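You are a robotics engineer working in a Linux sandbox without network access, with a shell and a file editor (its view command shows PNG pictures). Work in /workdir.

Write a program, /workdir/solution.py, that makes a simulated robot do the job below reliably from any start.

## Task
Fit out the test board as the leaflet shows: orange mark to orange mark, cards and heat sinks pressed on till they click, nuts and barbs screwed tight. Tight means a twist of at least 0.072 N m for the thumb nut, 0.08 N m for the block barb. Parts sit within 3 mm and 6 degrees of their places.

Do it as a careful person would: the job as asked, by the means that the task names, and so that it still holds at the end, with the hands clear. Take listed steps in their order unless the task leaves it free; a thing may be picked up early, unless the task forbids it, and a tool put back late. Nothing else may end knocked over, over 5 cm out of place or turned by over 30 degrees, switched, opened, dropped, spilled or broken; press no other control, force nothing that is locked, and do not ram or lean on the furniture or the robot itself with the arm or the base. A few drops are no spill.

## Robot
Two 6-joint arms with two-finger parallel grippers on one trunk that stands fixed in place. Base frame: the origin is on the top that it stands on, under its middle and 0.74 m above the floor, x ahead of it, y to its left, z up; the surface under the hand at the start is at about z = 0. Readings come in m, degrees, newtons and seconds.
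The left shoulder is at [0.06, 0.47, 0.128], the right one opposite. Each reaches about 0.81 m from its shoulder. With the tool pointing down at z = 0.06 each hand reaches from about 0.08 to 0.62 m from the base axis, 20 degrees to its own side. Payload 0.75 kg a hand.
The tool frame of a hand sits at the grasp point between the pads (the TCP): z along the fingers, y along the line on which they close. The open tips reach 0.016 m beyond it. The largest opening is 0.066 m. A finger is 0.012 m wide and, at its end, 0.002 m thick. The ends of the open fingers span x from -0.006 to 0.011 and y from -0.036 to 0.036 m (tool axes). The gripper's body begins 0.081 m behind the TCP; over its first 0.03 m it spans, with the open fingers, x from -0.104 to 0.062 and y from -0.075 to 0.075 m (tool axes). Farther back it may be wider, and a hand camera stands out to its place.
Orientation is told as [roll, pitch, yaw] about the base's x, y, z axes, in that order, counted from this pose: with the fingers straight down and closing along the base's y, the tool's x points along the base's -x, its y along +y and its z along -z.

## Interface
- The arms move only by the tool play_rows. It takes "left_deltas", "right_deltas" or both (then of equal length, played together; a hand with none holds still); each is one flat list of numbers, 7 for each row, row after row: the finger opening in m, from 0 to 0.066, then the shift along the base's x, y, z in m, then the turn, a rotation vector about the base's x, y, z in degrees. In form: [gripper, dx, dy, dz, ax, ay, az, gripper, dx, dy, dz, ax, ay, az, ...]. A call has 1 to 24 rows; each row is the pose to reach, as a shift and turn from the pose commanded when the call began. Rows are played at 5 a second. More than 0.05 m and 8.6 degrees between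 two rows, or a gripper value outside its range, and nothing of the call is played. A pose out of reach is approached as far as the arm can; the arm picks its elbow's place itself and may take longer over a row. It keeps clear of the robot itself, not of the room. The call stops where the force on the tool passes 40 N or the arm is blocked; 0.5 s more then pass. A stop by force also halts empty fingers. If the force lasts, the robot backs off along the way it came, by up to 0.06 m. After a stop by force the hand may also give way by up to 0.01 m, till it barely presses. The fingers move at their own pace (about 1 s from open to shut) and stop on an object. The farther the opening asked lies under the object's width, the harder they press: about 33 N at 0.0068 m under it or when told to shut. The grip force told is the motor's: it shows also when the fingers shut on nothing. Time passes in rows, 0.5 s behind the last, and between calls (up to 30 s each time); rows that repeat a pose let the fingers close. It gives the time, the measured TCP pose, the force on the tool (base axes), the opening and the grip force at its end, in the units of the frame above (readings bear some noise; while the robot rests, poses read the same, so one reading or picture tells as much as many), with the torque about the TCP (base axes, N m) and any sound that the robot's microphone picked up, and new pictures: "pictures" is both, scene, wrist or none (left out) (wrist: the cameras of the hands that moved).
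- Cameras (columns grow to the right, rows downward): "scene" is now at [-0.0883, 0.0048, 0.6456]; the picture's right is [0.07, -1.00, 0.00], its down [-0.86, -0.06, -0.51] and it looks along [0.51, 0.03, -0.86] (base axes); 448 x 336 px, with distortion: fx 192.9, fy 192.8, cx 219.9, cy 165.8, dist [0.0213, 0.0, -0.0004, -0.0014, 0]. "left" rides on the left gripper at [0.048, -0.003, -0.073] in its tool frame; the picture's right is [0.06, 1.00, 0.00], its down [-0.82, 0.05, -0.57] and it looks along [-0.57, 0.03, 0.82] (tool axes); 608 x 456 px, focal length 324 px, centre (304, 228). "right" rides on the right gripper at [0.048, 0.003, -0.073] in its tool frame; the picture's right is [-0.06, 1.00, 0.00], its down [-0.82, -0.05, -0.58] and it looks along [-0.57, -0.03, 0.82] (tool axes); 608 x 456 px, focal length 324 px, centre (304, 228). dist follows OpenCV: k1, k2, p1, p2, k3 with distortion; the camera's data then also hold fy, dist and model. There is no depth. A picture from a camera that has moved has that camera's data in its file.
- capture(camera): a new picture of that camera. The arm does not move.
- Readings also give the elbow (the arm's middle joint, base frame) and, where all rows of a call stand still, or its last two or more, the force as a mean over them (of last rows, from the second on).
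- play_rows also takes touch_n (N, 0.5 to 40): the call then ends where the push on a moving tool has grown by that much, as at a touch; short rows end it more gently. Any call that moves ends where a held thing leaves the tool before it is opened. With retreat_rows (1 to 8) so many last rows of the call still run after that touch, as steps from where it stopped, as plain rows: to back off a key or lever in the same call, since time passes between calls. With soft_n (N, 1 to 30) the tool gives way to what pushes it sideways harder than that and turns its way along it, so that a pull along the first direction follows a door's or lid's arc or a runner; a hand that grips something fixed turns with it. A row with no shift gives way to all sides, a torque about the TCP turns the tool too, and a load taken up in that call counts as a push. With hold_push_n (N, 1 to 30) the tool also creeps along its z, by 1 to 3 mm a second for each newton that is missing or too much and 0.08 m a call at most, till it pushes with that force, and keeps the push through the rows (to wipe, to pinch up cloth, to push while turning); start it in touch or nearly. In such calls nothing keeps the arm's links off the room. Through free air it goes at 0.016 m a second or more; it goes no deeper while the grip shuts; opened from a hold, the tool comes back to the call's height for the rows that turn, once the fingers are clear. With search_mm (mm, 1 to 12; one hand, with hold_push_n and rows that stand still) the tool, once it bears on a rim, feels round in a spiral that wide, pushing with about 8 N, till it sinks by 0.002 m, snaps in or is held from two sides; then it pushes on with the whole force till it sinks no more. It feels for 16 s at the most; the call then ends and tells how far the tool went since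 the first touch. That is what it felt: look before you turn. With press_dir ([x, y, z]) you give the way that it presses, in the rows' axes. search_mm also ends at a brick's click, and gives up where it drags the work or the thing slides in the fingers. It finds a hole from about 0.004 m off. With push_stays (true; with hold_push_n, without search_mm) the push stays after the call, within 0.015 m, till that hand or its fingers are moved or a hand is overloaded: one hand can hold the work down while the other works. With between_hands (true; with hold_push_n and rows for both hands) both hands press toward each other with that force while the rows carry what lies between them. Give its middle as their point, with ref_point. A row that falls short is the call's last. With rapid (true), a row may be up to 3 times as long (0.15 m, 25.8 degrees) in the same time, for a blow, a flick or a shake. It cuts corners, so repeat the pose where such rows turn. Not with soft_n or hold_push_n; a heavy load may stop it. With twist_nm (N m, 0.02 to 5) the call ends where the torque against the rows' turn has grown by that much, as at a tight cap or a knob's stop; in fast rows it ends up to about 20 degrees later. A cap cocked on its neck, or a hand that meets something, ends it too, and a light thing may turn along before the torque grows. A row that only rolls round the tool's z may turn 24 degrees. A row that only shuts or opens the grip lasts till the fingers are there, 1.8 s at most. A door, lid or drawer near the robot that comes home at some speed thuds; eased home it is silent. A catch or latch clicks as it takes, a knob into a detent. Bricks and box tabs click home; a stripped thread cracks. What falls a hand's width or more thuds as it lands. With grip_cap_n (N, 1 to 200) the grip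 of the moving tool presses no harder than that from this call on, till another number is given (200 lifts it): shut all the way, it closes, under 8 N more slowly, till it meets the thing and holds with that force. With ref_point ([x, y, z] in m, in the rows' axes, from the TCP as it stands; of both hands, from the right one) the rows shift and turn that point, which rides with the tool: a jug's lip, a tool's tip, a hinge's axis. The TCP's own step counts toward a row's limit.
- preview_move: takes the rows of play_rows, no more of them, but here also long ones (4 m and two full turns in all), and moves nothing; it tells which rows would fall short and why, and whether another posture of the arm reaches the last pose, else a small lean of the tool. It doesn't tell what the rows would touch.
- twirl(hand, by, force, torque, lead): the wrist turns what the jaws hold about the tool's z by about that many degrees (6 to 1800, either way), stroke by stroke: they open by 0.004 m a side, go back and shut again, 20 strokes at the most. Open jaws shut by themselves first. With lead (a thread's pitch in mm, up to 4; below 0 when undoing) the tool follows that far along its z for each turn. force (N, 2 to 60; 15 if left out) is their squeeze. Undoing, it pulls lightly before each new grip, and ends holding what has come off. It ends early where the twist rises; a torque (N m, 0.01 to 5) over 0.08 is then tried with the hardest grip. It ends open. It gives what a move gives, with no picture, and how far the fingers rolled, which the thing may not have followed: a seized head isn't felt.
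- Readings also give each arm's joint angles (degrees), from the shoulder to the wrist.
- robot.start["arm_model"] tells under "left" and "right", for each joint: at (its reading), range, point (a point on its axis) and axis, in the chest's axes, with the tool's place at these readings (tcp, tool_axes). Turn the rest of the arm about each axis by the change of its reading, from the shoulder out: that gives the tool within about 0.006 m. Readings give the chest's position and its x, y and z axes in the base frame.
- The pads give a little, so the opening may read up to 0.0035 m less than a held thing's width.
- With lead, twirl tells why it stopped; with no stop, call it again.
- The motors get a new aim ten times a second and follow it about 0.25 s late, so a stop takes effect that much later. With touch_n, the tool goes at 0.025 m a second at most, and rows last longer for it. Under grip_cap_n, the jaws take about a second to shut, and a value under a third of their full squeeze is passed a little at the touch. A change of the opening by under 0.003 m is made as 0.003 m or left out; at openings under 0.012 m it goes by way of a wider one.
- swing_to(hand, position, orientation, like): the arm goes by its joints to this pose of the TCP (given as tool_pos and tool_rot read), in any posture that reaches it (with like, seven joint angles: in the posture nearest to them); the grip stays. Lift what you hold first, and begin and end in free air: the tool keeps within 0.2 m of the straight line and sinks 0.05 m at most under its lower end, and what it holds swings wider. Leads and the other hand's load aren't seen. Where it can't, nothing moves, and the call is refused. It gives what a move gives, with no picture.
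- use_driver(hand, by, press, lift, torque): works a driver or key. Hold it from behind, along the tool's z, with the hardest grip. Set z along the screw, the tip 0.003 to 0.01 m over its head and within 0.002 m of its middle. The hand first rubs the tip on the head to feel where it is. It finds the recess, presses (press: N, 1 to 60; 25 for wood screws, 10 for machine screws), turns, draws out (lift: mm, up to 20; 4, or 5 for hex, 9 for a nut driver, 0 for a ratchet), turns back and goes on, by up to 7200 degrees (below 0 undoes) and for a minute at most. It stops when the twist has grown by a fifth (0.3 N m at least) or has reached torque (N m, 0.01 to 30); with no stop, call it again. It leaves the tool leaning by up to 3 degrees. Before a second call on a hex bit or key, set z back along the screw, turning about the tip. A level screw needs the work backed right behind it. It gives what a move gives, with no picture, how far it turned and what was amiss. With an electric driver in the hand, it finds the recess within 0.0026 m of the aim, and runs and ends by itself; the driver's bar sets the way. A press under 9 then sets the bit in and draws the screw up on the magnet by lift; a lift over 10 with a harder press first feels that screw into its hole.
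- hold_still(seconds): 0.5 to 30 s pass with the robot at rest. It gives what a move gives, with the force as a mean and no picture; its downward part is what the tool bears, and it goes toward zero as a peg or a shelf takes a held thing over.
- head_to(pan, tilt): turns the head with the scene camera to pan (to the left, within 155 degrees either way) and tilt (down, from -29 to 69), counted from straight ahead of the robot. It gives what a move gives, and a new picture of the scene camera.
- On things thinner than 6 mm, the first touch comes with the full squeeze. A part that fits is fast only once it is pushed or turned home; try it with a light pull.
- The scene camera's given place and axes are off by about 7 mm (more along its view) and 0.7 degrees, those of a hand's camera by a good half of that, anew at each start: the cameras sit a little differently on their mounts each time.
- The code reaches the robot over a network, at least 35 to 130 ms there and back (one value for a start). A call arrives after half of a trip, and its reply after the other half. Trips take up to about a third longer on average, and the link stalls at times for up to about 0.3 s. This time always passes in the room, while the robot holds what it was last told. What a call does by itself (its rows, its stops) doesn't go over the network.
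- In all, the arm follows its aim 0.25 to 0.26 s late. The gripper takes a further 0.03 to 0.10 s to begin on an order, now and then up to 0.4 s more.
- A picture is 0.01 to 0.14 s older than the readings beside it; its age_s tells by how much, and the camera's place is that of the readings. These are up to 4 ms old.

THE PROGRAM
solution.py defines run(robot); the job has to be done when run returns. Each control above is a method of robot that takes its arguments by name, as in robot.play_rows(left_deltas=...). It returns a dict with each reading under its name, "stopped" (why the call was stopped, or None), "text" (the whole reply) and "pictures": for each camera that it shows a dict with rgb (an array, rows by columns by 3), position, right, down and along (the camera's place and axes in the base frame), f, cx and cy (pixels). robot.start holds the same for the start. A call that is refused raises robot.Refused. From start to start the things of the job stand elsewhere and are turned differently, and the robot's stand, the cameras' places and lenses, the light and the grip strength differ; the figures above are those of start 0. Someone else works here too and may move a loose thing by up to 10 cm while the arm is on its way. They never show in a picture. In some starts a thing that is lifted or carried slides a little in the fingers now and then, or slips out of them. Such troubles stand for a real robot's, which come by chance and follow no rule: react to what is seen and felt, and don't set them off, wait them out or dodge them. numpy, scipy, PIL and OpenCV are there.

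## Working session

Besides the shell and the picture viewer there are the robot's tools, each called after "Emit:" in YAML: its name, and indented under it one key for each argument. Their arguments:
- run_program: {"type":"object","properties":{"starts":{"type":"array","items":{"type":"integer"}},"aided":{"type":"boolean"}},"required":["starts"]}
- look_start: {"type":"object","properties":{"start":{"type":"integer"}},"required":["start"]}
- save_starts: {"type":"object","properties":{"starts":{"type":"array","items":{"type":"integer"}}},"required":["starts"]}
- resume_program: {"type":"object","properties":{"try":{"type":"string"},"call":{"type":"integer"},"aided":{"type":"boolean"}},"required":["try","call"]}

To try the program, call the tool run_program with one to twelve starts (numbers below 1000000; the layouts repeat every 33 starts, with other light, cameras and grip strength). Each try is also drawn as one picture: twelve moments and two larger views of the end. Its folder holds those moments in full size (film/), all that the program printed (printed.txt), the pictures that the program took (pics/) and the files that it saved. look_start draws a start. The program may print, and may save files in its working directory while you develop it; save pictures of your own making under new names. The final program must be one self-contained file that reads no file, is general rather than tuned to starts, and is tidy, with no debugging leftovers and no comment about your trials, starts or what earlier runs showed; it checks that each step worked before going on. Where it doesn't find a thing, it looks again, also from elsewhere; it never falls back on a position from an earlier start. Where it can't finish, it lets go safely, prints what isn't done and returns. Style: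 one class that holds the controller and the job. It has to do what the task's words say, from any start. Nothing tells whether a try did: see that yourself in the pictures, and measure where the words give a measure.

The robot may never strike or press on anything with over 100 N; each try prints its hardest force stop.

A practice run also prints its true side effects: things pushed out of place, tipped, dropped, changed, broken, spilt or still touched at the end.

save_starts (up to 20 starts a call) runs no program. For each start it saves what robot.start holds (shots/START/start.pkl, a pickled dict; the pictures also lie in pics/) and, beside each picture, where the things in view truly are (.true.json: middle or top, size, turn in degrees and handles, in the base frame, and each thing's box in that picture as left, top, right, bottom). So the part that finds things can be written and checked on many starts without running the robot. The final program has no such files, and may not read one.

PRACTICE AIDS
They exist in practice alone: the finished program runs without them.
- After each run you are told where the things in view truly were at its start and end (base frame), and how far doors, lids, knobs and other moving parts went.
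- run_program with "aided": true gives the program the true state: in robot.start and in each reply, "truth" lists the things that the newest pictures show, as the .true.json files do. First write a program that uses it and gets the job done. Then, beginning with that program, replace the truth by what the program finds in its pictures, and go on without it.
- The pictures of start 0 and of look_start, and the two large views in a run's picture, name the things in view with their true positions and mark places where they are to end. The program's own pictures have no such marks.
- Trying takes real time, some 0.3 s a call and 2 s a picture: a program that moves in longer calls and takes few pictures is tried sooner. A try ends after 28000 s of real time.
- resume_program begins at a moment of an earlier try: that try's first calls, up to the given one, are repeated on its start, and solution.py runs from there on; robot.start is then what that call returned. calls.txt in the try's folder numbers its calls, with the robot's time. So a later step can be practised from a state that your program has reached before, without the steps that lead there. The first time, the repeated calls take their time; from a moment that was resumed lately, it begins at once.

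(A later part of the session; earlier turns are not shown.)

```bash
cd /workdir; cat src/40_search.py; cat dev/x_base.py
```

```text
# ------------------------------------------------------------------------------------ searching pictures for models

EXPLAINED, COVERED = 254, 255
CELL, LEVELS = 3, np.arange(3, 70, 8)


def colour_names(rgb):
    """Each pixel's place in COLOURS, with the light's cast taken out."""
    logs = np.log(cv2.GaussianBlur(rgb, (0, 0), 0.8) + np.float32(6))
    red, blue, bright = logs[..., 0] - logs[..., 1], logs[..., 2] - logs[..., 1], logs.max(-1)
    pale = (np.abs(red) < 0.12) & (np.abs(blue + 0.03) < 0.18) & (bright > 4.4)
    if pale.mean() > 0.05:
        red, blue = red - np.median(red[pale]), blue - np.median(blue[pale])
    glints = cv2.GaussianBlur(np.abs(bright - cv2.GaussianBlur(bright, (0, 0), 2)), (0, 0), 2) > 0.018
    rules = {'blue': (blue > 0.13) & (red < -0.18), 'green': (red < -0.14) & (blue < 0.08),
             'red': (red > 0.4) & (blue > -0.25), 'orange': (red > 0.34) & (blue < -0.25),
             'gold': (blue < -0.26) & (glints | (blue + red < -0.62)), 'dark': bright < 4.3,
             'grey': (np.abs(red) < 0.14) & (np.abs(blue + 0.04) < 0.24)}
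    return np.select(list(rules.values()), [COLOURS.index(name) for name in rules]).astype(np.uint8)


def outline_mask(view, bodies, rim=3):
    """The pixels that the bodies cover, and a rim around them."""
    mask = np.zeros(view.rgb.shape[:2], np.uint8)
    for model, T in bodies:
        for piece in model.pieces:
            corners = carry(T, piece.corners)
            depth = project(view, corners)[1]
            front = depth > 12
            share = ((depth[front, None] - 12) / (depth[front, None] - depth[~front]))[..., None]
            cut = (1 - share) * corners[front, None] + share * corners[~front]
            if front.any():
                pixels = project(view, np.vstack([corners[front], cut.reshape(-1, 3)]))[0]
                cv2.fillConvexPoly(mask, cv2.convexHull(pixels.round().astype(np.int32)), 1)
    return cv2.dilate(mask, np.ones((2 * rim + 1, 2 * rim + 1), np.uint8)) > 0


def prepare(view):
    """Adds the maps that a search reads: the edges' doubled directions at two scales, and the colours."""
    if hasattr(view, 'fields'):
        return
    tone = tone_of(view).astype(np.float32)
    across, down = cv2.Sobel(tone, -1, 1, 0, scale=1 / 8), cv2.Sobel(tone, -1, 0, 1, scale=1 / 8)
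    add = lambda image: cv2.transform(image, np.ones((1, 3)))
    doubled = np.dstack([add(across * across - down * down), add(2 * across * down)])
    size = cv2.magnitude(doubled[..., 0], doubled[..., 1]) + 1e-6
    covered = outline_mask(view, view.blockers)
    covered[[0, -1]] = covered[:, [0, -1]] = True
    strength = edge_strength(view, np.sqrt(size), tone[..., 1]) ** 2 * ~covered
    edges = np.dstack([doubled * (strength / size)[..., None], strength])
    view.fields = []
    for blur in (float(np.clip(550 / view.pose[2, 3], 2, 4)), 1.0):
        spread = cv2.GaussianBlur(edges, (0, 0), blur)
        view.fields.append((127 * spread[..., :2] / (spread[..., 2:] + 0.16 / blur)).astype(np.int8).reshape(-1, 2))
    edgy = np.uint8(length(spread[..., :2]) > 0.15)
    edges = view.fields[1].reshape(*edgy.shape, 2) * edgy[..., None] / np.float32(127)
    spread = cv2.GaussianBlur(np.dstack([edges, length(edges)]), (0, 0), 5)
    view.edgy = cv2.dilate(255 * edgy, np.ones((7, 7), np.uint8))
    view.knotty = np.uint8(np.clip(850 * (spread[..., 2] - length(spread[..., :2])), 0, 255))
    view.colours = np.where(covered, COVERED, colour_names(view.rgb)).astype(np.uint8)


def strokes_in(view):
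    """For each pixel and for eight directions: the strongest edge close by, from 0 to 255."""
    if not hasattr(view, 'strokes'):
        tone = tone_of(view).astype(np.float32)
        across, down = cv2.Sobel(tone, -1, 1, 0, scale=1 / 8), cv2.Sobel(tone, -1, 0, 1, scale=1 / 8)
        slopes = [length(across * float(np.cos(k * np.pi / 8)) + down * float(np.sin(k * np.pi / 8))) for k in range(8)]
        view.strokes = np.dstack([cv2.dilate(np.uint8(255 * edge_strength(view, slopes[k] - 2 * slopes[k - 4], tone[..., 1]) ** 2),
                                             np.ones((3, 3), np.uint8)) for k in range(8)]).reshape(-1, 8)
    return view.strokes


def masked(view, bodies, lined=(), rim=3):
    """A copy of the view in which a search passes over the bodies, and over the edges of the lined ones."""
    prepare(view)
    lines = np.zeros(view.rgb.shape[:2], np.uint8)
    for model, T in lined:
        columns, rows = edges_in_view(model, T, view)[1].round().astype(int).T
        lines[rows, columns] = 1
    covered = outline_mask(view, bodies, rim) | (cv2.dilate(lines, np.ones((7, 7), np.uint8)) > 0)
    return Record(**{**vars(view), 'colours': np.maximum(view.colours, covered * np.uint8(EXPLAINED))})


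def pixel_index(view, flat):
    """Where the rays (x / z and y / z in the camera's frame) fall in the flattened picture."""
    rows, columns = view.rgb.shape[:2]
    u, v = flat[0] * view.f + np.float32(view.centre[0] + 0.5), flat[1] * view.f + np.float32(view.centre[1] + 0.5)
    return np.clip(v, 0, rows - 1).astype(np.int32) * columns + np.clip(u, 0, columns - 1).astype(np.int32)


def aspect_of(sight):
    polar, azimuth = np.arccos(0.9999 * sight[..., 2]), np.arctan2(sight[..., 1], sight[..., 0])
    return (polar * 8 / np.pi).astype(int) * 16 + (azimuth * 7.999 / np.pi + 8).astype(int)


def aspects_of(model):
    """For 8 x 16 directions of sight: some of the model's visible edge points and of its coloured spots."""
    if not hasattr(model, 'aspects'):
        random, edges, skin = np.random.default_rng(0), model.edges, model.skin[model.skin[:, 6] > 0]
        edges, skin, lines, spots = random.permutation(edges)[:1200], random.permutation(skin)[:300], [], []
        for polar, azimuth in (grid(range(8), range(-8, 8)) + 0.5) * np.pi / 8:
            sight = np.array([np.sin(polar) * np.cos(azimuth), np.sin(polar) * np.sin(azimuth), np.cos(polar)])
            left, right = edges[:, 6:9] @ sight, edges[:, 9:12] @ sight
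            seen = edges[np.where(edges[:, 12] > 0, left * right < 0, np.maximum(left, right) > 0.12)][:300]
            seen = seen[~hidden_by(model, 2000 * sight, seen[:, :3])] if len(seen) else edges
            share = np.cumsum(seen[:, 13] * length(np.cross(seen[:, 3:6], sight)))
            lines.append(seen[np.searchsorted(share, (np.arange(56) + 0.5) / 56 * share[-1]), :6])
            seen = skin[skin[:, 3:6] @ sight > 0.25]
            seen = seen[~hidden_by(model, 2000 * sight, seen[:, :3])] if len(seen) else skin
            spots.append(np.resize(seen[:, [0, 1, 2, 6]], (24, 4)))
        model.aspects = np.float32(lines).transpose(0, 2, 1).copy(), np.float32(spots).transpose(0, 2, 1).copy()
    return model.aspects


def likeness(model, poses, views, fine):
    """How well the pictures bear out the model at each pose, by its edges and by its colours (each up to 1).

    fine: 0 goes by the edges' main direction around each point, 1 by that right at it, 2 by any edge close to it."""
    lines, spots = aspects_of(model)
    sums, poses, size = np.zeros((4, len(poses))), np.float32(poses), length(model.corners).max()
    for view in views:
        back = np.float32(invert(view.pose))
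        place = carry(back, poses[:, :3, 3])
        ahead = np.flatnonzero((np.abs(place[:, :2]) < place[:, 2:] * (0.94, 0.7) + size).all(1)
                               & (length(place) < 480 + size))
        if not len(ahead):
            continue
        prepare(view)
        axes, place = back[:3, :3] @ poses[ahead, :3, :3], place[ahead, :, None]
        aspect = aspect_of(unit(-(place * axes).sum(1)))
        weight = np.minimum(200 / length(place[..., 0]), 1.3) ** 2
        x, y, z = (axes @ lines[aspect, :3] + place).transpose(1, 0, 2)
        dx, dy, dz = (axes @ lines[aspect, 3:]).transpose(1, 0, 2)
        x, y = x / np.maximum(z, 1), y / np.maximum(z, 1)
        dx, dy, index = dx - x * dz, dy - y * dz, pixel_index(view, (x, y))
        behind = view.colours.take(index)
        shown = behind < EXPLAINED
        doubled = np.array([dy * dy - dx * dx, -2 * dx * dy]) * (shown / (dx * dx + dy * dy + np.float32(1e-6)))
        if fine < 2:
            match = (np.moveaxis(view.fields[fine].take(index, 0), -1, 0) * doubled).sum(0) / 127
        else:
            match = strokes_in(view)[index, np.rint(np.arctan2(*doubled[::-1]) * 4 / np.pi).astype(int)] * shown / 255
        one_sided = ((match - (match.sum(1) / (shown.sum(1) + 1e-6))[:, None]) * doubled).mean(2)
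        x, y, z = (axes @ spots[aspect, :3] + place).transpose(1, 0, 2)
        names = view.colours.take(pixel_index(view, (x / np.maximum(z, 1), y / np.maximum(z, 1))))
        sums[:, ahead] += weight * [match.mean(1) - 0.7 * np.hypot(*one_sided),
                                    shown.mean(1) + 0.15 * (behind == EXPLAINED).mean(1),
                                    (names == spots[aspect, 3]).mean(1), (names < EXPLAINED).mean(1)]
    return sums[0] / (sums[1] + 0.3), sums[2] / (sums[3] + 0.3)


def distinct(kind, poses, values, count, crowd=3):
    """The best of the poses that differ from each other, no more than a crowd in one place."""
    chosen = []
    while len(chosen) < count and len(values) and values.max() > 0:
        best = poses[np.argmax(values)]
        chosen.append(best)
        away, axes = length(poses[:, :3, 3] - best[:3, 3]), np.einsum('nij,ij->nj', poses[:, :3, :3], best[:3, :3])
        heading = (1, axes[:, 0], np.abs(axes[:, 0]))[kind.folds]
        crowded = sum(length(pose[:3, 3] - best[:3, 3]) < 14 for pose in chosen) >= crowd
        alike = (away < (7 if crowd < count else 3)) & (axes[:, 2] > 0.85) & (heading > 0.85)
        values = np.where(alike | (away < 14) & crowded, 0, values)
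    return np.reshape(chosen, (-1, 4, 4))


def climb(score, poses, spread, random, rounds=6):
    """Improves each of the poses by random steps of falling size. Gives the poses and their scores, best first."""
    for k in range(rounds):
        steps = random.normal(size=(len(poses), 60, 6)) * spread * 0.72 ** k * random.uniform(0.2, 1, (len(poses), 60, 1))
        steps[:, 0] = 0
        trials = nudged(poses[:, None], steps)
        values = score(trials.reshape(-1, 4, 4), int(k >= rounds // 2)).reshape(len(poses), -1)
        poses = trials[np.arange(len(poses)), values.argmax(1)]
    order = np.argsort(-values.max(1))
    return poses[order], values.max(1)[order]


def volume_of(views, name, region, levels):
    """The mean of one of the pictures' maps, from 0 to 1, in the cells of the region at each of the levels."""
    shape = tuple((np.ptp(region, axis=0) // CELL).astype(int))
    cells, sums = region[0] + CELL * grid(*map(range, shape)), np.zeros((len(levels), *shape, 2), np.float32)
    for view in views:
        rays = np.c_[cells, np.zeros(len(cells))] - view.pose[:3, 3]
        near = ((length(rays) < 480) & (rays @ view.pose[:3, 2] > 60)).reshape(*shape, 1)
        image = np.dstack([getattr(view, name), np.full_like(view.colours, 255)]) * (view.colours < EXPLAINED)[..., None]
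        for level, height in zip(sums, levels[levels < view.pose[2, 3] - 20]):
            level += near * from_above(view, image, region[0], shape, CELL, height)
    return sums[..., 0] / (sums[..., 1] + 100)


def knots_in(views, region):
    """The places where edges of all directions meet, as on a small part, and how strongly; strongest first."""
    knots = cv2.GaussianBlur(volume_of(views, 'knotty', region, np.array([10, 16, 26])).max(0), (0, 0), 1.3)
    cells = np.argwhere((knots == cv2.dilate(knots, np.ones((7, 7)))) & (knots > 0.25))
    order = np.argsort(-knots[tuple(cells.T)])
    return region[0] + CELL * cells[order], knots[tuple(cells[order].T)]


def orientations(kind):
    """The ways in which a part may lie, each as a list of its turns about the vertical."""
    for rest in [*kind.rests, *kind.leans]:
        folds = kind.folds if abs(rest[2, 2]) > 0.9 else 1
        turns = (round(2 * np.pi * kind.radius / 6) + 8) // folds if folds else 1
        yield about(Z, np.arange(turns) * 2 * np.pi / turns / max(folds, 1)) @ rest


def dropped(kind, poses, ground, tips=False):
    """The poses, raised or lowered till the part rests on the ground. tips: it also tips over till it lies lowest."""
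    poses, points = poses.copy(), np.float32(kind.outline[::len(kind.outline) // 100 + 1])
    ground = cv2.erode(ground, np.ones((5, 5), np.uint8))
    for part in np.array_split(poses, len(poses) // 2000 + 1):
        places = carry(np.float32(part), points)
        under = height_at(ground, places)
        lifts, rows = np.float32(under - places[..., 2]), np.flatnonzero(tips & (np.ptp(under, axis=1) > 2))
        levers = np.float32(places[rows, :, :2] - part[rows, None, :2, 3]).transpose(0, 2, 1)
        for size in (0.16, 0.08, 0.08, 0.04, 0.02) * bool(len(rows)):
            slopes = np.float32(size * grid((0, -1, 1), (0, -1, 1)))
            trials = lifts[rows, None] - slopes @ levers
            best = trials.max(2).argmin(1)
            lifts[rows] = trials[np.arange(len(rows)), best]
            part[rows] = nudged(part[rows], slopes[best] @ [(0, 0, 0, 0, -1, 0), (0, 0, 0, 1, 0, 0)])
        part[:, 2, 3] += lifts.max(1)
    return poses


def poses_around(kind, place, reach):
    steps = grid(*[np.arange(-20, 21, 2)] * 2, [0])
    spots = frame(np.r_[place, 0] + steps[length(steps) < reach])
    return (spots[:, None] @ np.vstack(list(orientations(kind)))).reshape(-1, 4, 4)


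def poses_on_edges(kind, views, region, most=20000):
    """The poses in the region at which the part's upper edges lie best on edges in the pictures."""
    reach, found = int(kind.radius / CELL) + 2, []
    volume = volume_of(views, 'edgy', region + CELL * reach * np.array([[-1], [1]]), LEVELS)
    rows, columns = np.array(volume.shape[1:]) - 2 * reach
    cells = np.c_[region[0] + CELL * grid(range(rows), range(columns)), np.zeros(rows * columns)]
    for turns in orientations(kind):
        points = aspects_of(kind.model)[0][aspect_of(turns[0, 2, :3]), :3, ::2].T
        for T in turns:
            places = carry(T, points) - carry(T, kind.model.corners)[:, 2].min() * Z
            steps = np.c_[np.clip(places[:, 2] // 8, 0, len(LEVELS) - 1), places[:, :2] / CELL + reach + 0.5]
            share = sum(volume[k, i:i + rows, j:j + columns] for k, i, j in steps.astype(int)).ravel() / len(steps)
            best = np.flatnonzero(share > 0.45)
            best = best[np.argsort(-share[best])[:4 * most // len(turns)]]
            found.append((frame(cells[best]) @ T, share[best]))
    poses, shares = (np.concatenate(column) for column in zip(*found))
    return poses[np.argsort(-shares)[:most]]
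import sys,time,pickle,os,traceback,re; sys.path.insert(0,'/workdir/dev')
from job import *
np.set_printoptions(precision=2,suppress=True,linewidth=190)
KIND={k.name:k for k in KINDS}
def plain(bodies):
    names={id(m):n for n,m in dict(F1=FINGERS[1],F0=FINGERS[-1],PALM=PALM,FORE=FORE,UPPER=UPPER).items()}; names.update({id(k.model):k.name for k in KINDS})
    return [(names[id(m)],T) for m,T in bodies]
def fmt(x):
    if isinstance(x,np.ndarray) and x.shape==(6,): return '[%.1f %.1f %.1f | %.1f %.1f %.1f]'%(*x[:3],*x[3:]/DEG)
    if isinstance(x,np.ndarray): return str(x.round(1))
    return '%.2f'%x if isinstance(x,(float,np.floating)) else str(x)
def gname(kind,g):
    n=[i for i,h in enumerate(kind.grasps) if h is g]
    return n[0] if n else 'IMPROVISED skew %.0f span %.0f'%(length(gap(g.start,g.tool)[3:])/DEG,g.span)
class Logged(Job):
    limit=3000; patience=600; t=0; t_add=0
    def __init__(s,robot):
        sys.stdout=open('out.txt','w',buffering=1); os.makedirs('w',exist_ok=True)
        s.n=0; s.tag=''; s.things={}; s.moves=[]; s.views=[]; s.t0=time.time(); s.reply=robot.start; super().__init__(robot); s.heed(robot.start)
        s.start_no=int(re.search(r'start(\d+)',os.getcwd()).group(1))
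    def heed(s,r):
        s.truth=r.get('truth') or []
        for t in s.truth:
            c=np.array(t['centre'])*1000
            for k in list(s.things):
                if k[0]==t['name'] and length(c-k[1:])<5: del s.things[k]
            s.things[(t['name'],*c)]=t
    def shift(s): return np.r_[np.round((s.base[:2,3]-(-303,-25))/50)*50+(-303,-25),0]
    def true_near(s,part,place=None):
        place=part.pose[:3,3] if place is None else place
        c=[(np.array(t['centre'])*1000+s.shift(),t) for t in s.truth if t['name']==part.kind.name]
        if not c: return ''
        p,t=min(c,key=lambda c:length(c[0]-place)); return 'true %s yaw %s tilt %s'%(p.round(),t.get('yaw'),t.get('tilt'))
    def note(s,what,part,*a):
        print('%4d'%s.n,what,*[fmt(x) for x in a], ('%s at %s up %s %s'%(part.kind.name,part.pose[:3,3].round(1),part.pose[2,:3].round(2),s.true_near(part))) if what in('examined','verified','doubtful','not found') else '', ' '.join('%.2f'%f.value for f in getattr(part,'fits',[])) if what in('examined','doubtful','not found') else '')
    def call(s,control,**a):
        if s.limit and (s.t>s.limit or s.t-s.t_add>s.patience): raise TimeoutError('guard')
        try: r=super().call(control,**a)
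        except Setback as e: print('    ',s.n,'REFUSED',e); raise
        s.n+=1; s.heed(r); s.reply=r; s.t=r.get('t') or s.t
        extra=[l for l in r['text'].split('\n') if l and not l.startswith(('t:','left_','right_','chest','head pan','left joints','right joints','truth','stops so far'))]
        if control not in('capture','head_to') and extra: print('    ',s.n,control,'|'.join(extra)[:420],'| stopped:' if r.get('stopped') else '',r.get('stopped') or '')
        return r
    def play(s,arm,rows,opening=None,touches=False,**o):
        q0,l0=arm.q,arm.aim; ok=super().play(arm,rows,opening,touches,**o); s.moves.append((s.n,arm.name,q0,l0,np.array(rows),arm.q,arm.aim,np.r_[arm.force,arm.torque],ok,{**o,'touches':touches})); return ok
    def shoot(s,cam):
        v=super().shoot(cam); v.n=s.n; cv2.imwrite('w/%03d.png'%s.n,v.rgb[:,:,::-1]); return v
    def place_view(s,v):
        v=super().place_view(v); a=v.arm
        if not hasattr(v,'tag'): v.tag,v.truth=s.tag,s.truth
        pickle.dump(dict(n=v.n,tag=v.tag,arm=a.name,q=v.q,pose=v.pose,tool=v.tool,width=v.width,f=v.f,fix=v.fix,truth=v.truth,blockers=plain(v.blockers),cover=plain(v.cover),
            mount=mount_frame(a),load=a.load and (a.load.kind.name,a.grasp,a.grip),parts=[(p.kind.name,p.pose,p.seat) for p in s.parts]),open('w/%03d.pkl'%v.n,'wb'))
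        return v
    def save(s,name='state.pkl'):
        ix=lambda p:None if p is None else [i for i,q in enumerate(s.parts) if q is p][0]
        pickle.dump(dict(n=s.n,arms=[{**vars(a),'load':ix(a.load)} for a in s.arms],base=s.base,moves=s.moves if name=='state.pkl' else [],things=s.things,leaflet=s.leaflet,blanks=[(k.name,p) for k,p in s.blanks],
            parts=[{**{k:v for k,v in vars(p).items() if k not in('views','fits')},'kind':p.kind.name} for p in s.parts]),open(name,'wb'))
        print('saved',name,s.n,'calls',round(time.time()-s.t0),'s real',round(time.process_time(),1),'s cpu, t',s.now())
    def now(s): return s.reply.get('t') or s.reply.get('time') or (re.search(r't: ([\d.]+)',s.reply.get('text','')) or [0,None])[1]
    def mark(s): s.save('w/at%d.pk'%s.n)
    def restore(s,name):
        st=pickle.load(open(name,'rb')); s.parts=[Record(**{**p,'kind':KIND[p['kind']]}) for p in st['parts']]
        s.arms=[Record(**{**a,'load':None if a['load'] is None else s.parts[a['load']]}) for a in st['arms']]
        s.base,s.leaflet,s.n=st['base'],st['leaflet'],st['n']; s.blanks=[(KIND[k],p) for k,p in st['blanks']]; s.furnish(); s.read(s.robot.start)
    def quick(s):
        import glob
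        for d in sorted(glob.glob('/workdir/runs/*_start%d'%s.start_no))[::-1]:
            f=sorted(glob.glob(d+'/w/at*.pk'),key=lambda f:int(f.split('at')[-1][:-3]))
            if f and int(d.split('/')[-1][:3])>=22 and int(f[0].split('at')[-1][:-3])>60:
                s.restore(f[0]); s.n=0; print('quick from',f[0])
                for a in s.arms: a.aim,a.adrift=a.q,True; s.follow(a,s.arc_way(a.q,s.parking(a,0)),50); a.stray=np.zeros(6)
                for p in s.parts:
                    if p.kind is SPRING and p.pose[2,2]<0: p.pose=p.pose@UPSIDE_DOWN
                return True
        return False
    def fit(s,arm,seat,pose): s.mark(); return super().fit(arm,seat,pose)
    def add(s,kind): s.t_add=s.t; print('=====',kind.name,'t',s.t); s.mark(); return super().add(kind)
    def hand_over(s,arm,*a): print('     hand over from',arm.name); return super().hand_over(arm,*a)
    def search(s,kind): print('     search',kind.name,s.missed_at); return super().search(kind)
    def take(s,arm,part,grasp):
        T=part.pose@grasp.start; print('     take',part.kind.name,arm.name,gname(part.kind,grasp),'lean %.0f'%np.degrees(np.arccos(np.clip(-T[2,2],-1,1))),'w',grasp.width,'fits',grasp.fits); return super().take(arm,part,grasp)
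    def job(s,todo=None,fresh=True):
        try:
            if fresh=='quick' and s.quick(): pass
            elif fresh: s.start_up(); print('missing',[(k.name,s.missing(k)) for k in KINDS if s.missing(k)],'t',s.reply.get('t'))
            for kind in ([KINDS[k] for k in todo] if todo else [k for k in KINDS for _ in s.free_seats(k)]):
                try: s.add(kind)
                except Setback as e:
                    print('GAVE UP',e); s.stand_down()
                    if kind.name in('water block','mounting spring'): break
            s.stand_down(); print('LEFT',[(k.name,len(s.free_seats(k))) for k in KINDS if s.free_seats(k)])
        except Exception: print(traceback.format_exc())
        finally: s.save()
```

```bash
cd /workdir; cat src/60_robot.py; cat dev/ed.py; cat dev/tools.py
```

```text
# ------------------------------------------------------------------------------------ the job

STAND_OFF, LIFT, STROKE = 35.0, 40.0, 150 * DEG
PLAY = (5.0, 11.0)  # By how much the fingers open beyond a part's width: where it is tight, and elsewhere.
STOP_COST = 3.0
FLUSH = {'lay': 2.5, 'press': 3.5, 'screw': 2.0}  # How far over its seat a part that is home may seem to stand.


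class Setback(Exception):
    """A step did not work out; the text says how."""


class Job:
    """The controller of both arms and the job that they do."""

    def __init__(self, robot):
        self.robot = robot
        self.random = np.random.default_rng(0)
        self.arms = [Record(name=name, shoulder=frame(place), errors=np.zeros(23), doubt=np.diag(ARM_SPREAD ** 2),
                            sightings=[], bias=np.zeros(6), opening=66.0, load=None, stray=np.zeros(6))
                     for name, place in SHOULDERS.items()]
        self.base, self.parts, self.leaflet = np.eye(4), [], None
        self.fixed, self.maps, self.blanks, self.written_off = None, {}, [], {}
        self.missed_at, self.sought, self.mishaps, self.clicked, self.halt = None, None, [], False, None
        self.read(robot.start)
        for arm in self.arms:
            arm.aim, arm.adrift = arm.q, True

    # -------------------------------------------------------------------------- readings and rows

    def call(self, control, **arguments):
        try:
            reply = getattr(self.robot, control)(**arguments)
        except self.robot.Refused as refusal:
            raise Setback(f'{control} was refused ({refusal})') from None
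        self.read(reply)
        heard = ' '.join(line for line in reply['text'].splitlines() if 'heard' in line)
        self.clicked = 'snap' in heard or 'click' in heard or self.clicked and 'pop' not in heard
        return reply

    def read(self, reply):
        for arm in self.arms:
            if f'{arm.name}_tool_pos' in reply:
                axes = Rotation.from_euler('xyz', reply[f'{arm.name}_tool_rot'], degrees=True).as_matrix()
                place = 1000 * np.array(reply[f'{arm.name}_tool_pos']) - SHOULDERS[arm.name]
                arm.q = inverse(frame(place, axes) @ DOWN)
                arm.width = 1000 * reply[f'{arm.name}_grip_width']
                arm.squeeze = reply[f'{arm.name}_gripper_force']
                arm.force = np.array(reply[f'{arm.name}_force'])
                arm.torque = np.array(reply[f'{arm.name}_ft_torque'])
                arm.angles = list(reply[f'{arm.name}_joint angles'])

    def tool(self, arm):
        """Where the tool is, by the arm's model and by what the last picture from near here made of it."""
        return nudged(true_tool(arm, arm.q), arm.stray)

    def play(self, arm, rows, opening=None, touches=False, **options):
        """Plays rows of joint readings to reach. Tells whether the call ran to its end.

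        A joint that is to move is led by the dead band of its friction. One that is to stay is aimed at the middle
        of that band, where its motor's jitter does not stir it.
        touches: the tool may be held up short of the last row, and then goes on bearing on what it has met."""
        if arm.adrift:
            self.anchor(arm)
        arm.opening = arm.opening if opening is None else float(np.clip(opening, 0, 66))
        start, anchor, idle, aims = arm.q, arm.q, np.full(6, 2), []
        lead = arm.aim - start - dead_band(start)[0] - arm.bias
        for q in rows:
            middle, half = dead_band(q)
            moving = np.abs(q - anchor) > 0.02 * DEG
            idle = np.where(moving, 0, idle + 1)
            lead = np.where(moving, np.sign(q - anchor) * half, lead * (touches | (idle < 2)))
            anchor = np.where(moving, q, anchor)
            aims.append(q + middle + arm.bias + lead)
        tools = forward(np.array([arm.aim, *aims]))
        steps, strides = gap(tools[1:], tools[0]), gap(tools[1:], tools[:-1])
        if length(strides[:, :3]).max() > 48 or length(strides[:, 3:]).max() > 8.2 * DEG:
            options['rapid'] = True
        deltas = np.c_[np.full(len(aims), arm.opening / 1000), steps[:, :3] / 1000, steps[:, 3:] / DEG]
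        reply = self.call('play_rows', **{f'{arm.name}_deltas': deltas.ravel().tolist()}, pictures='none', **options)
        arm.aim, self.halt = aims[-1], reply['stopped'] or 'out of reach' in reply['text'] and 'a pose is out of reach'
        if self.halt:
            for each in self.arms:
                each.aim, each.adrift = each.q, True
            return False
        if not touches:
            arm.bias += 0.2 * (anchor != start) * np.clip(rows[-1] - arm.q, -0.5 * DEG, 0.5 * DEG)
        return True

    def anchor(self, arm):
        """Commands the arm's present pose outright, so that the rows' origin is known exactly again."""
        aim = arm.q + dead_band(arm.q)[0]
        tool = frame(SHOULDERS[arm.name]) @ forward(aim) @ DOWN
        with contextlib.suppress(Setback):
            self.call('swing_to', hand=arm.name, position=(tool[:3, 3] / 1000).tolist(), like=arm.angles,
                      orientation=Rotation.from_matrix(tool[:3, :3]).as_euler('xyz', degrees=True).tolist())
            arm.aim, arm.adrift = aim, False

    def follow(self, arm, way, speed=60.0, opening=None, rest=0, **options):
        """Moves along a way of joint readings at up to speed mm a row, easing off at its end.

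        The more weight the shoulder bears, the slower it turns, above all when it lifts a large part."""
        way = np.vstack([arm.q, way])
        tools = forward(way)
        steps = gap(tools[1:], tools[:-1])
        strides = np.diff(way, axis=0) / DEG
        heavy = (strides[:, 1] < 0) & (arm.load is not None and arm.load.kind.radius > 50)
        pace = np.maximum(9.5 - (7 + 2.3 * heavy) * np.abs(weight_moments(way[1:])[:, 0]), 0.6)
        cost = np.max([length(steps[:, :3]) / speed, length(steps[:, 3:]) / (min(speed / 3.5, 19) * DEG),
                       np.abs(strides[:, 1]) / pace, np.abs(strides[:, 2]) / 10], 0)
        clock = np.r_[0, np.cumsum(cost + 1e-9)]
        times = np.linspace(0, clock[-1], int(np.ceil(clock[-1] + 0.3)) + 1)[1:]
        if clock[-1] * speed > 40:
            times = np.r_[times[:-1] * (1 - 0.2 / len(times)), clock[-1] - 0.2 * times[0], clock[-1]]
        rows = np.stack([np.interp(np.r_[times, [clock[-1]] * rest], clock, joint) for joint in way.T], -1)
        return all(self.play(arm, part, opening, **options) for part in np.array_split(rows, -(-len(rows) // 24)))

    def straight_way(self, arm, start, goal):
        step = gap(goal, start)
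        count = int(max(length(step[:3]) / 6, length(step[3:]) / (4 * DEG))) + 2
        return joints_for(arm, nudged(start, np.linspace(0, 1, count)[1:, None] * step - arm.stray))

    def arc_way(self, start, goal):
        a, b = to_cylinder(start), to_cylinder(goal)
        count = int(np.max(np.abs(b - a) / (1.5 * DEG, 12, 12, 4 * DEG, 4 * DEG, 6 * DEG))) + 2
        return from_cylinder(np.linspace(a, b, count)[1:])

    def slide(self, arm, *goals, speed=20.0, **options):
        """Takes the tool straight to each of the goals in turn."""
        way = [self.straight_way(arm, start, goal) for start, goal in zip((self.tool(arm), *goals), goals)]
        if not self.follow(arm, np.vstack(way), speed, **options):
            raise Setback(self.halt)

    def settle(self, arm, goal, point, leeway, tries=5):
        """Brings a point that rides on the tool (a frame in its axes) to where it is with the tool at the goal.

        leeway: how far it may stay off, along and about the three axes. Each try stirs the joints as little as it can."""
        for _ in range(tries):
            place = self.tool(arm) @ point
            miss = gap(goal @ point, place) / leeway
            if length(miss) < 1:
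                return
            base = shoulder_frame(arm)
            slopes = np.kron(np.eye(2), base[:3, :3]) @ jacobian(
                arm.q + joint_errors(arm, arm.q), (invert(base) @ place)[:3, 3]) / leeway[:, None]
            choices = slopes * grid(*[(0, 1)] * 6)[1:, None]
            effort = 0.01 * (slopes ** 2).sum(0) + 0.2 / (2 * DEG) ** 2
            steps = np.linalg.solve(choices.transpose(0, 2, 1) @ choices + np.diag(effort), (miss @ choices)[..., None])[..., 0]
            left = ((miss - steps @ slopes.T) ** 2).sum(1) + steps ** 2 @ effort + 0.4 * ((choices * JITTER) ** 2).sum((1, 2))
            step = steps[np.argmin(left)]
            if not self.play(arm, [arm.q + step / max(np.abs(step).max() / (4 * DEG), 1)] * 3):
                raise Setback(self.halt)

    def set_fingers(self, arm, opening, **options):
        return self.play(arm, [arm.q], opening, True, **options)

    def relax(self, arm):
        """Takes the push off the tool."""
        self.play(arm, [arm.q] * 2)

    # -------------------------------------------------------------------------- room to move

    def furnish(self, floor=0, slack=0):
        """Maps what stands fixed. floor: the height of what may lie unseen; slack: the doubt in the arms' places."""
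        self.fixed, self.maps = np.zeros(MAP_SHAPE, np.int16), {}
        for model, T in self.furniture():
            heap(self.fixed, model, T)
        self.fixed = cv2.dilate(np.maximum(self.fixed, 10 * floor), np.ones((2 * slack + 1,) * 2, np.uint8)) + 10 * slack

    def furniture(self):
        return [(BOARD, UPRIGHT), (STORES, UPRIGHT), (ROOM, UPRIGHT), (MAST, self.base),
                *[(ARM_FOOT, arm.shoulder) for arm in self.arms],
                (LEAFLET_ROOM, UPRIGHT) if self.leaflet is None else (LEAFLET, self.leaflet)]

    def resting(self, ignored=None):
        return [(part.kind.model, part.pose) for part in self.parts
                if part is not ignored and all(part is not arm.load for arm in self.arms)]

    def heights(self, ignored=None):
        """The height maps, one for each margin, of all that stands fixed and of the parts at rest."""
        bodies = self.resting(ignored)
        key = b''.join(T.tobytes() for _, T in bodies)
        if key not in self.maps:
            heights = self.fixed.copy()
            for model, T in bodies:
                heap(heights, model, T)
            self.maps = dict([*self.maps.items()][-1:] + [(key, with_margins(heights))])
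        return self.maps[key]

    def other(self, arm):
        return self.arms[arm is self.arms[0]]

    def free_arms(self):
        return [arm for arm in self.arms if arm.load is None]

    def bodies(self, arm, q=None, opening=None):
        upper, fore, tool = true_links(arm, arm.q if q is None else q)
        return hand_bodies(tool, arm.width if opening is None else opening) + [(FORE, fore), (UPPER, upper)]

    def is_free(self, arm, q, level=0, opening=None, ignored=None, alone=False):
        """Whether the arm is in range and clear at each row of q, by the margin of that level at least.

        From level 1 on, what the hand holds counts too. alone: as if the other arm were not there."""
        free, level = within_range(arm, q), np.broadcast_to(level, len(q))
        free[free] = off_own_body(arm, q[free]) > np.minimum(4 * level[free] - 3, 5)
        points, least = hand_points(arm.width if opening is None else opening)
        if arm.load is not None and arm.load is not ignored:
            held = carry(arm.grip, arm.load.kind.outline)
            points, least = np.vstack([points, held]), np.r_[least, np.full(len(held), -1)]
        maps, count, other = self.heights(ignored), len(points), self.other(arm)
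        neighbours = self.bodies(other)
        if other.load is not None and other.load is not ignored:
            neighbours.append((other.load.kind.model, self.tool(other) @ other.grip))
        for rows in np.array_split(np.flatnonzero(free), free.sum() // 600 + 1) if free.any() else ():
            upper, fore, tool = np.float32(true_links(arm, q[rows]))
            wanted = level[rows, None]
            places = np.hstack([carry(T, np.float32(own))
                                for T, own in ((tool, points), (fore, FORE_POINTS), (upper, UPPER_POINTS))])
            levels = np.hstack([np.maximum(wanted, least), np.tile(np.clip(wanted, 2, 3), places.shape[1] - count)])
            hit = 10 * places[..., 2] < maps.take(levels * maps[0].size + cell_of(places))
            hit[:, :count] &= (wanted > 0) | (least >= 0)
            clear = ~hit.any(1)
            if not alone:
                clear[clear] = ~touching(places[clear], np.take(MARGINS, np.maximum(levels[clear], 2)), neighbours).any(1)
            free[rows] = clear
        return free

    def route(self, arm, goal, tries=120):
        """A clear way of joint readings to the goal, or None. The margins grow with the distance from its ends."""
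        ends = np.array([to_cylinder(arm.q), to_cylinder(goal)])
        tools = true_tool(arm, np.array([arm.q, goal]))
        for k in range(tries):
            size = min(k / 40, 1) * self.random.uniform(0.3, 1)
            bends = ends + size * (self.random.normal(size=(2, 6)) * (0.25, 70, 50, 0.2, 0.2, 0.5) + (0, -30, 170, 0, 0, 0))
            bends[:, 3:5] += size * self.random.random() * ((0, np.pi) - ends[:, 3:5])
            bends[:, 1] = np.minimum(bends[:, 1], np.sqrt(np.maximum(600 ** 2 - bends[:, 2] ** 2, 0)))
            stops = [arm.q, *(from_cylinder(bends) if k else []), goal]
            way = np.vstack([self.arc_way(a, b) for a, b in zip(stops, stops[1:])])
            marks = carry(true_tool(arm, way), HAND_MARKS)[:, None] - carry(tools, HAND_MARKS)
            away = length(marks).mean(-1)
            level = np.minimum(np.digitize(away.min(1), (12, 28, 55, 100)), 4 - 3 * k // tries)
            excused = (away[:, 0] < 8) | ((away[:, 0] < 40) & ~within_range(arm, way) & within_range(arm, way, -3 * DEG))
            if (self.is_free(arm, way, level) | excused).all():
                return way
        return None

    def travel(self, arm, goal, **options):
        """Goes to the joint readings by a clear way; the other arm makes room if it has to."""
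        other = self.other(arm)
        if other.load is None and length(true_tool(arm, goal)[:2, 3] - self.tool(other)[:2, 3]) < 380:
            self.park(other)
        way, arm.stray = self.route(arm, goal), np.zeros(6)
        if way is None and other.load is None and self.park(other):
            way = self.route(arm, goal)
        if way is None:
            raise Setback(f'no clear way for the {arm.name} arm')
        if not self.follow(arm, way, 50 if arm.load is None else 36, **options):
            raise Setback(self.halt)

    def parking(self, arm, outward):
        side = 1 if arm.name == 'left' else -1
        return from_cylinder(np.array([side * outward * DEG, 230, 300, 0, np.pi, 0]))

    def park(self, arm):
        """Takes the arm out of the other's way. Tells whether it moved."""
        places = np.array([self.parking(arm, outward) for outward in (25, 15, 5, -5)])
< truncated lines 269-325 >
...ra's picture."""
        for arm in self.arms:
            self.follow(arm, self.arc_way(arm.q, self.parking(arm, 0)), 50)
        for pan in (0, 20, -20):
            self.call('head_to', pan=pan, tilt=58)
            view = self.shoot('scene')
            top = from_above(view, view.rgb, (50, -350), (110, 190), 4, BOARD_TOP)
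            green = cv2.morphologyEx(is_green(top).astype(np.uint8), cv2.MORPH_OPEN, np.ones((2, 2)))
            green = cv2.morphologyEx(green, cv2.MORPH_CLOSE, np.ones((7, 7)))
            share = cv2.blur(green.astype(np.float32), (61, 57), borderType=cv2.BORDER_CONSTANT)
            if share.max() > 0.35:
                middle = np.argwhere(share > 0.97 * share.max()).mean(0) * 4 + (50, -350)
                return self.set_base(frame((32 - middle[0], -middle[1], 0)))
        raise Setback('the board is not in sight')

    def camera_at(self, arm, spots, slant, distances, count, row=110):
        """Joint readings of random views that show the spots above the fingers, from up to that slant."""
        draw = self.random.uniform
        sight = unit(np.c_[draw(-slant, slant, (count, 2)), -np.ones(count)])
        eyes = facing(sight, about(Z, draw(-np.pi, np.pi, count))[:, :3, 1], spots - draw(*distances, (count, 1)) * sight)
        mount = mount_frame(arm)
        return joints_for(arm, eyes @ invert(facing(mount[:3, :3] @ (0, row - 228, 324), Y, mount[:3, 3])))

    def reaches(self, arm, q):
        """Takes the open hand there. Tells whether a way led there."""
        try:
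            self.travel(arm, q, rest=2)
        except Setback:
            return False
        if arm.width < 64:
            self.set_fingers(arm, 66)
        return True

    def visit(self, arm, q):
        return self.look(arm) if self.reaches(arm, q) else None

    def calibrate(self, arm):
        """Looks at the board from the places that tell most about the arm's errors. Gives the pictures."""
        spots = np.c_[self.random.uniform((-30, -80), (80, 80), (2500, 2)), np.full(2500, BOARD_TOP)]
        q = self.camera_at(arm, spots, 0.9, (215, 310), 2500, 120)
        q = q[within_range(arm, q, 4 * DEG) & self.is_free(arm, q, 2)][:150]
        slopes = np.array([camera_model(arm, row)[1] for row in q]) / np.r_[[0.3] * 3, [0.06 * DEG] * 3][:, None]
        views = []
        while len(arm.sightings) < 8:
            if len(views) > 20 or not len(q):
                raise Setback(f'the {arm.name} camera cannot make out the board')
            gain = np.linalg.slogdet(np.eye(6) + slopes @ arm.doubt @ slopes.transpose(0, 2, 1))[1]
            best = np.argmax(gain - 0.5 * np.abs(q - arm.q).max(1))
            views.append(self.visit(arm, q[best]))
            q, slopes = np.delete(q, best, 0), np.delete(slopes, best, 0)
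        self.set_base(frame(arm.errors[10:13] * (1, 1, 0)) @ self.base)
        self.park(arm)
        self.find_fingers(arm)
        return [view for view in views if view]

    def find_fingers(self, arm):
        """Learns where the camera sits on the hand, from the fingers' outlines at three openings."""
        mount, sights = mount_frame(arm), []
        for opening in (20, 42, 66):
            self.follow(arm, [arm.q], opening=opening, rest=3)
            view = self.shoot(arm.name)
            view.pose = mount
            sights += [(build(placed(frame(side * arm.width / 2 * Y), FINGER_LINES[side].pieces)), view, ())
                       for side in (-1, 1)]
        fits = [fit_edges(sights, frame(dz * Z), doubt_of((0.6, 0.6, 3), (0.2, 0.2, 1)), UPRIGHT, (6, 3, 2))
                for dz in (-4, 0, 4)]
        tool, doubt, share = max(fits, key=lambda fit: fit[2])
        lever = np.eye(6)
        lever[:3, 3:] = np.cross(np.eye(3), mount[:3, 3]).T
        if share > 0.25:
            weight = np.linalg.inv(lever @ (doubt + doubt_of(0.25, 0.25)) @ lever.T)
            arm.sightings.append((None, invert(tool) @ mount, weight))
            refit_arm(arm)

    def shown(self, view, spots, heights):
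        """Which spots on the table a picture shows from near enough and past all that stands in the way."""
        rays = view.pose[:3, 3] - spots
        seen = (length(rays) < 430) & (rays[:, 2] > 0.62 * length(rays)) & (project(view, spots)[1] > 0)
        pixels = np.clip(project(view, spots)[0], 0, np.array(view.open.shape[::-1]) - 1).astype(int)
        seen &= view.open[pixels[:, 1], pixels[:, 0]]
        line = spots[seen] + rays[seen] * np.array([0.03, 0.06, 0.12, 0.2, 0.35, 0.6])[:, None, None]
        seen[seen] = (line[..., 2] > height_at(heights, line)).all(0)
        return seen

    def survey(self, views, region, times):
        """Adds pictures till all of the region has been seen that many times, as far as the arms get to see it."""
        heights, spots = self.ground(), grid(*[np.arange(low, high, 22) for low, high in region.T])
        spots = np.c_[spots, height_at(heights, spots) + 6]
        spots = spots[spots[:, 2] < 36]

        def tally(view):
            view.open = ~outline_mask(view, view.blockers, 10)
            view.open[:10] = view.open[380:] = view.open[:, :10] = view.open[:, -10:] = False
            return self.shown(view, spots, heights)

        counts = sum(map(tally, views), np.zeros(len(spots)))
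        for arm in sorted(self.free_arms(), key=lambda arm: not views or views[-1].arm is not arm):
            q = self.camera_at(arm, self.random.choice(spots, 2500), 0.45, (270, 330), 2500, 100)
            q = q[within_range(arm, q, 2 * DEG) & self.is_free(arm, q, 3, 66, alone=True)][:300]
            mount = mount_frame(arm)
            blank = Record(rgb=np.zeros((456, 608)), f=324.0, centre=np.array([304, 228]), pose=mount,
                           blockers=hand_bodies(UPRIGHT, 66)[:2])
            tally(blank)
            sights = np.array([self.shown(Record(**{**vars(blank), 'pose': pose}), spots, heights)
                               for pose in true_tool(arm, q) @ mount]).reshape(len(q), len(spots))
            own = length(spots - arm.shoulder[:3, 3]) < length(spots - self.other(arm).shoulder[:3, 3]) + 60
            while len(q):
                gains = sights @ (np.maximum(times - counts, 0) ** 2 * own) / times
                best = np.argmax(gains * (1 - 0.08 * np.abs(q - arm.q).max(1)))
                if gains[best] < 0.006 * len(spots) + 1:
                    break
                view, sights[best] = self.visit(arm, q[best]), False
                if view:
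                    views.append(view)
                    counts += tally(view)
import re,glob
def sub(old,new,count=1):
    hits=[f for f in glob.glob('/workdir/src/*.py') if old in open(f).read()]
    assert len(hits)==1,(len(hits),old[:80]); s=open(hits[0]).read(); assert s.count(old)==count,(s.count(old),old[:80]); open(hits[0],'w').write(s.replace(old,new))
def put(name,new):
    """replaces a whole def (method or function) by new text"""
    hits=[]
    for f in glob.glob('/workdir/src/*.py'):
        s=open(f).read(); m=re.search(r'^( *)def %s\(.*?(?=\n\n+\1(?:def |# -----|class |[A-Z_]+(?:, [A-Z_]+)* = |# )|\n\n\ndef |\n*\Z)'%name,s,re.S|re.M)
        if m and len(m.group(1))==len(new.lstrip('\n'))-len(new.lstrip()): hits.append((f,s,m))
    assert len(hits)==1,(name,len(hits)); f,s,m=hits[0]; open(f,'w').write(s[:m.start()]+new.strip('\n')+s[m.end():])
import sys,time,pickle,os,glob; sys.path.insert(0,'/workdir/dev')
from job import *
np.set_printoptions(precision=2,suppress=True,linewidth=190)
MODELS=dict(F1=FINGERS[1],F0=FINGERS[-1],PALM=PALM,FORE=FORE,UPPER=UPPER,**{k.name:k.model for k in KINDS}); KIND={k.name:k for k in KINDS}
def load(run,tag=None,ns=None,state='state.pkl'):
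    d=glob.glob(f'/workdir/runs/{run}')[0]; st=pickle.load(open(d+'/'+state,'rb')); arms={a['name']:Record(**a) for a in st['arms']}; V=[]
    for f in sorted(glob.glob(d+'/w/*.pkl'),key=lambda f:int(os.path.basename(f)[:-4])):
        if ns is not None and int(os.path.basename(f)[:-4]) not in ns: continue
        m=pickle.load(open(f,'rb'))
        if tag is not None and m['tag'] not in ([tag] if isinstance(tag,str) else tag): continue
        v=Record(**m); v.rgb=cv2.imread(f[:-3]+'png')[:,:,::-1].copy(); v.centre=np.array([303.5,227.5]); v.arm=arms[m['arm']]; v.run=run
        v.blockers=[(MODELS[n],T) for n,T in v.blockers]; v.cover=[(MODELS[n],T) for n,T in v.cover]
        V.append(v)
    st=Record(**st); st.arms=list(arms.values()); st.dir=d
    st.shift=np.r_[np.round((st.base[:2,3]-(-303,-25))/50)*50+(-303,-25),0]
    return V,st
def truth(st):
    return [(k[0],np.array(k[1:])+st.shift,t.get('yaw',t.get('turn')),t) for k,t in st.things.items()]
def dummy(st):
    j=Job.__new__(Job); j.random=np.random.default_rng(0); j.arms=st.arms; j.base=st.base; j.parts=[]; j.leaflet=st.leaflet; j.maps={}
    for a in j.arms: a.load=None
    j.furnish(); return j
def vis(model,T,v,others=()):
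    E=model.edges; eye=(invert(T)@v.pose)[:3,3]; d=unit(eye-E[:,:3]); a,b=(d*E[:,6:9]).sum(1),(d*E[:,9:12]).sum(1)
    k=np.nonzero(np.where(E[:,12]>0,a*b<0,np.maximum(a,b)>0.1))[0]
    return k[~hidden_by(model,eye,E[k,:3])]
def crop(v,items,centre,half,size=380,gamma=0.8,upright=True):
    """virtual camera aimed at centre, showing +-half mm, z up; items=[(model,T)]"""
    c=np.array(centre,float); d=c-v.pose[:3,3]; P=facing(d,-Z if abs(unit(d)[2])<0.97 else -X,v.pose[:3,3]); f=size/2/half*length(d)
    w=Record(pose=P,f=f,centre=np.array([size/2,size/2])); K=lambda u:np.array([[u.f,0,u.centre[0]],[0,u.f,u.centre[1]],[0,0,1]])
    im=cv2.warpPerspective(v.rgb,K(v)@v.pose[:3,:3].T@P[:3,:3]@np.linalg.inv(K(w)),(size,size),flags=cv2.INTER_CUBIC|cv2.WARP_INVERSE_MAP)
    im=(255*(im/255.)**gamma).astype(np.uint8)
    for m,T,*col in items:
        k=vis(m,T,v)
        for p in project(w,carry(T,m.edges[k,:3]))[0]:
            if np.abs(p).max()<1e4: cv2.circle(im,(int(p[0]*4),int(p[1]*4)),4,col[0] if col else (255,0,255),-1,cv2.LINE_AA,2)
    cv2.putText(im,str(getattr(v,'n','')),(2,12),0,0.4,(255,255,0),1); return im
def ortho(v,T,xr,yr,z,res=0.15,gamma=0.8,tick=10):
    """plane z of frame T; image x = T.x to the right, image y = T.y up"""
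    w=Record(pose=invert(T)@v.pose,f=v.f,centre=v.centre); sh=(int((xr[1]-xr[0])/res),int((yr[1]-yr[0])/res))
    im=from_above(w,v.rgb,(xr[0],yr[0]),sh,res,z); im=np.ascontiguousarray((255*(im/255.)**gamma).astype(np.uint8).transpose(1,0,2)[::-1])
    return ticks(im,xr,yr,res,tick)
def ticks(im,xr,yr,res,tick):
    for x in np.arange(np.ceil(xr[0]/tick)*tick,xr[1],tick):
        for y in np.arange(np.ceil(yr[0]/tick)*tick,yr[1],tick):
            p=(int((x-xr[0])/res),int(im.shape[0]-1-(y-yr[0])/res)); cv2.drawMarker(im,p,(255,0,255) if x==0 or y==0 else (0,255,255),cv2.MARKER_CROSS,5,1)
            if y-tick<yr[0]: cv2.putText(im,'%d'%x,(p[0]-8,im.shape[0]-3),0,0.33,(255,0,0),1)
            if x-tick<xr[0]: cv2.putText(im,'%d'%y,(0,p[1]+3),0,0.33,(255,0,0),1)
    return im
def sheet(ims,cols,out='a'):
    H=max(i.shape[0] for i in ims);W=max(i.shape[1] for i in ims); ims=[np.pad(i,((0,H-i.shape[0]),(0,W-i.shape[1]),(0,0))) for i in ims]
    while len(ims)%cols: ims.append(np.zeros_like(ims[0]))
    cv2.imwrite(f'/workdir/v/{out}.png',np.vstack([np.hstack(ims[k:k+cols]) for k in range(0,len(ims),cols)])[:,:,::-1])
def flow(ims,width,out='a'):
    rows=[[]]
    for i in ims:
        if rows[-1] and sum(j.shape[1] for j in rows[-1])+i.shape[1]>width: rows.append([])
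        rows[-1].append(i)
    R=[]
    for r in rows:
        H=max(i.shape[0] for i in r); a=np.hstack([np.pad(i,((0,H-i.shape[0]),(0,0),(0,0))) for i in r]); R.append(np.pad(a,((0,0),(0,max(0,width-a.shape[1])),(0,0))))
    cv2.imwrite(f'/workdir/v/{out}.png',np.vstack(R)[:,:,::-1])
def thing(st,name,near=None):
    c=[(carry(st.base,np.array([k[1:]]))[0],t) for k,t in st.things.items() if k[0]==name]
    return min(c,key=lambda c:length(c[0]-near)) if near is not None else c[0]
def aim(V):
    """point where the views' aim rays meet"""
    A=np.zeros((3,3));b=np.zeros(3)
    for v in V: r=v.pose[:3,:3]@unit((0,110-228,324)); M=np.eye(3)-np.outer(r,r); A+=M; b+=M@v.pose[:3,3]
    return np.linalg.solve(A,b)
def share(model,T,V,blockers=(),w=0.6):
    a=b=0
    for v in V:
        P,px,n,s=edges_in_view(model,T,v,blockers(v) if callable(blockers) else blockers)
        if len(P):
            o,st=edge_profiles(v,px,n,3); a+=s@(st*np.exp(-0.5*(o/w)**2)).max(1); b+=s.sum()
    return a/max(b,1)
def fingermask(v):
    return []
def dims(make,P,sets,free=None,rounds=3,span=1.2,doubt=None,step=1.5,blockers=()):
    """sets=[[T,views]]; coordinate search on the edge share"""
    P=dict(P)
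    for r in range(rounds):
        m=build(make(Record(**P)),step)
        if doubt is not None:
            for s in sets: s[0]=fit_edges([(m,v,blockers(v) if callable(blockers) else blockers) for v in s[1]],s[0],doubt,reaches=(6,3,2) if r==0 else (2,2))[0]
        for k in (free or P):
            xs=P[k]+np.linspace(-1,1,7)*span*0.55**r
            sc=[np.mean([share(m,s[0],s[1],blockers,0.9 if r==0 else 0.6) for s in sets]) for m in (build(make(Record(**{**P,k:x})),step) for x in xs)]
            i=int(np.argmax(sc)); x=xs[i]
            if 0<i<6: x+=(xs[1]-xs[0])*(sc[i+1]-sc[i-1])/(4*sc[i]-2*sc[i+1]-2*sc[i-1]+1e-12)
            P[k]=round(float(x),2)
    m=build(make(Record(**P)),step); print(P,'share',[round(share(m,s[0],s[1],blockers),2) for s in sets]); return P,m
def revive(run,at=None):
    """A job as it was at a checkpoint (the last one up to call at)."""
    d=glob.glob(f'/workdir/runs/{run}')[0]; f=d+'/state.pkl'
    if at is not None: f=d+'/w/at%d.pk'%max(n for n in (int(f.split('at')[-1][:-3]) for f in glob.glob(d+'/w/at*.pk')) if n<=at)
    st=pickle.load(open(f,'rb')); j=Job.__new__(Job); j.random=np.random.default_rng(0); j.maps={}
    j.parts=[Record(**{**p,'kind':KIND[p['kind']]}) for p in st['parts']]
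    j.arms=[Record(**{**a,'load':None if a['load'] is None else j.parts[a['load']]}) for a in st['arms']]
    j.base,j.leaflet=st['base'],st['leaflet']; j.blanks=[(KIND[k],p) for k,p in st['blanks']]; j.furnish(); j.things=st['things']; j.note=lambda *a:None; j.mishaps=[]; return j
def why(j,part,pose=None,rise=LIFT):
    pose=part.pose if pose is None else pose; kind=part.kind; tools=pose@kind.tool
    for arm in j.arms:
        q=joints_for(arm,tools); above=carry(tools,PALM.corners)[...,2].min(1)>5
        r=above&within_range(arm,q,2*DEG); b=r&within_range(arm,joints_for(arm,backed(tools,STAND_OFF)),1.5*DEG); u=b&within_range(arm,joints_for(arm,raised(tools,rise)),1.5*DEG)
        o=u&(off_own_body(arm,q)>-3); f=np.isfinite(j.reach_costs(arm,tools,kind.width,part,rise))
        print('   ',arm.name,'above',above.sum(),'range',r.sum(),'backed',b.sum(),'raised',u.sum(),'own',o.sum(),'free',f.sum(),np.flatnonzero(f)[:20])
def gname(kind,g):
    n=[i for i,h in enumerate(kind.grasps) if h is g]
    return n[0] if n else 'IMPROVISED skew %.0f span %.0f'%(length(gap(g.start,g.tool)[3:])/DEG,g.span)
```

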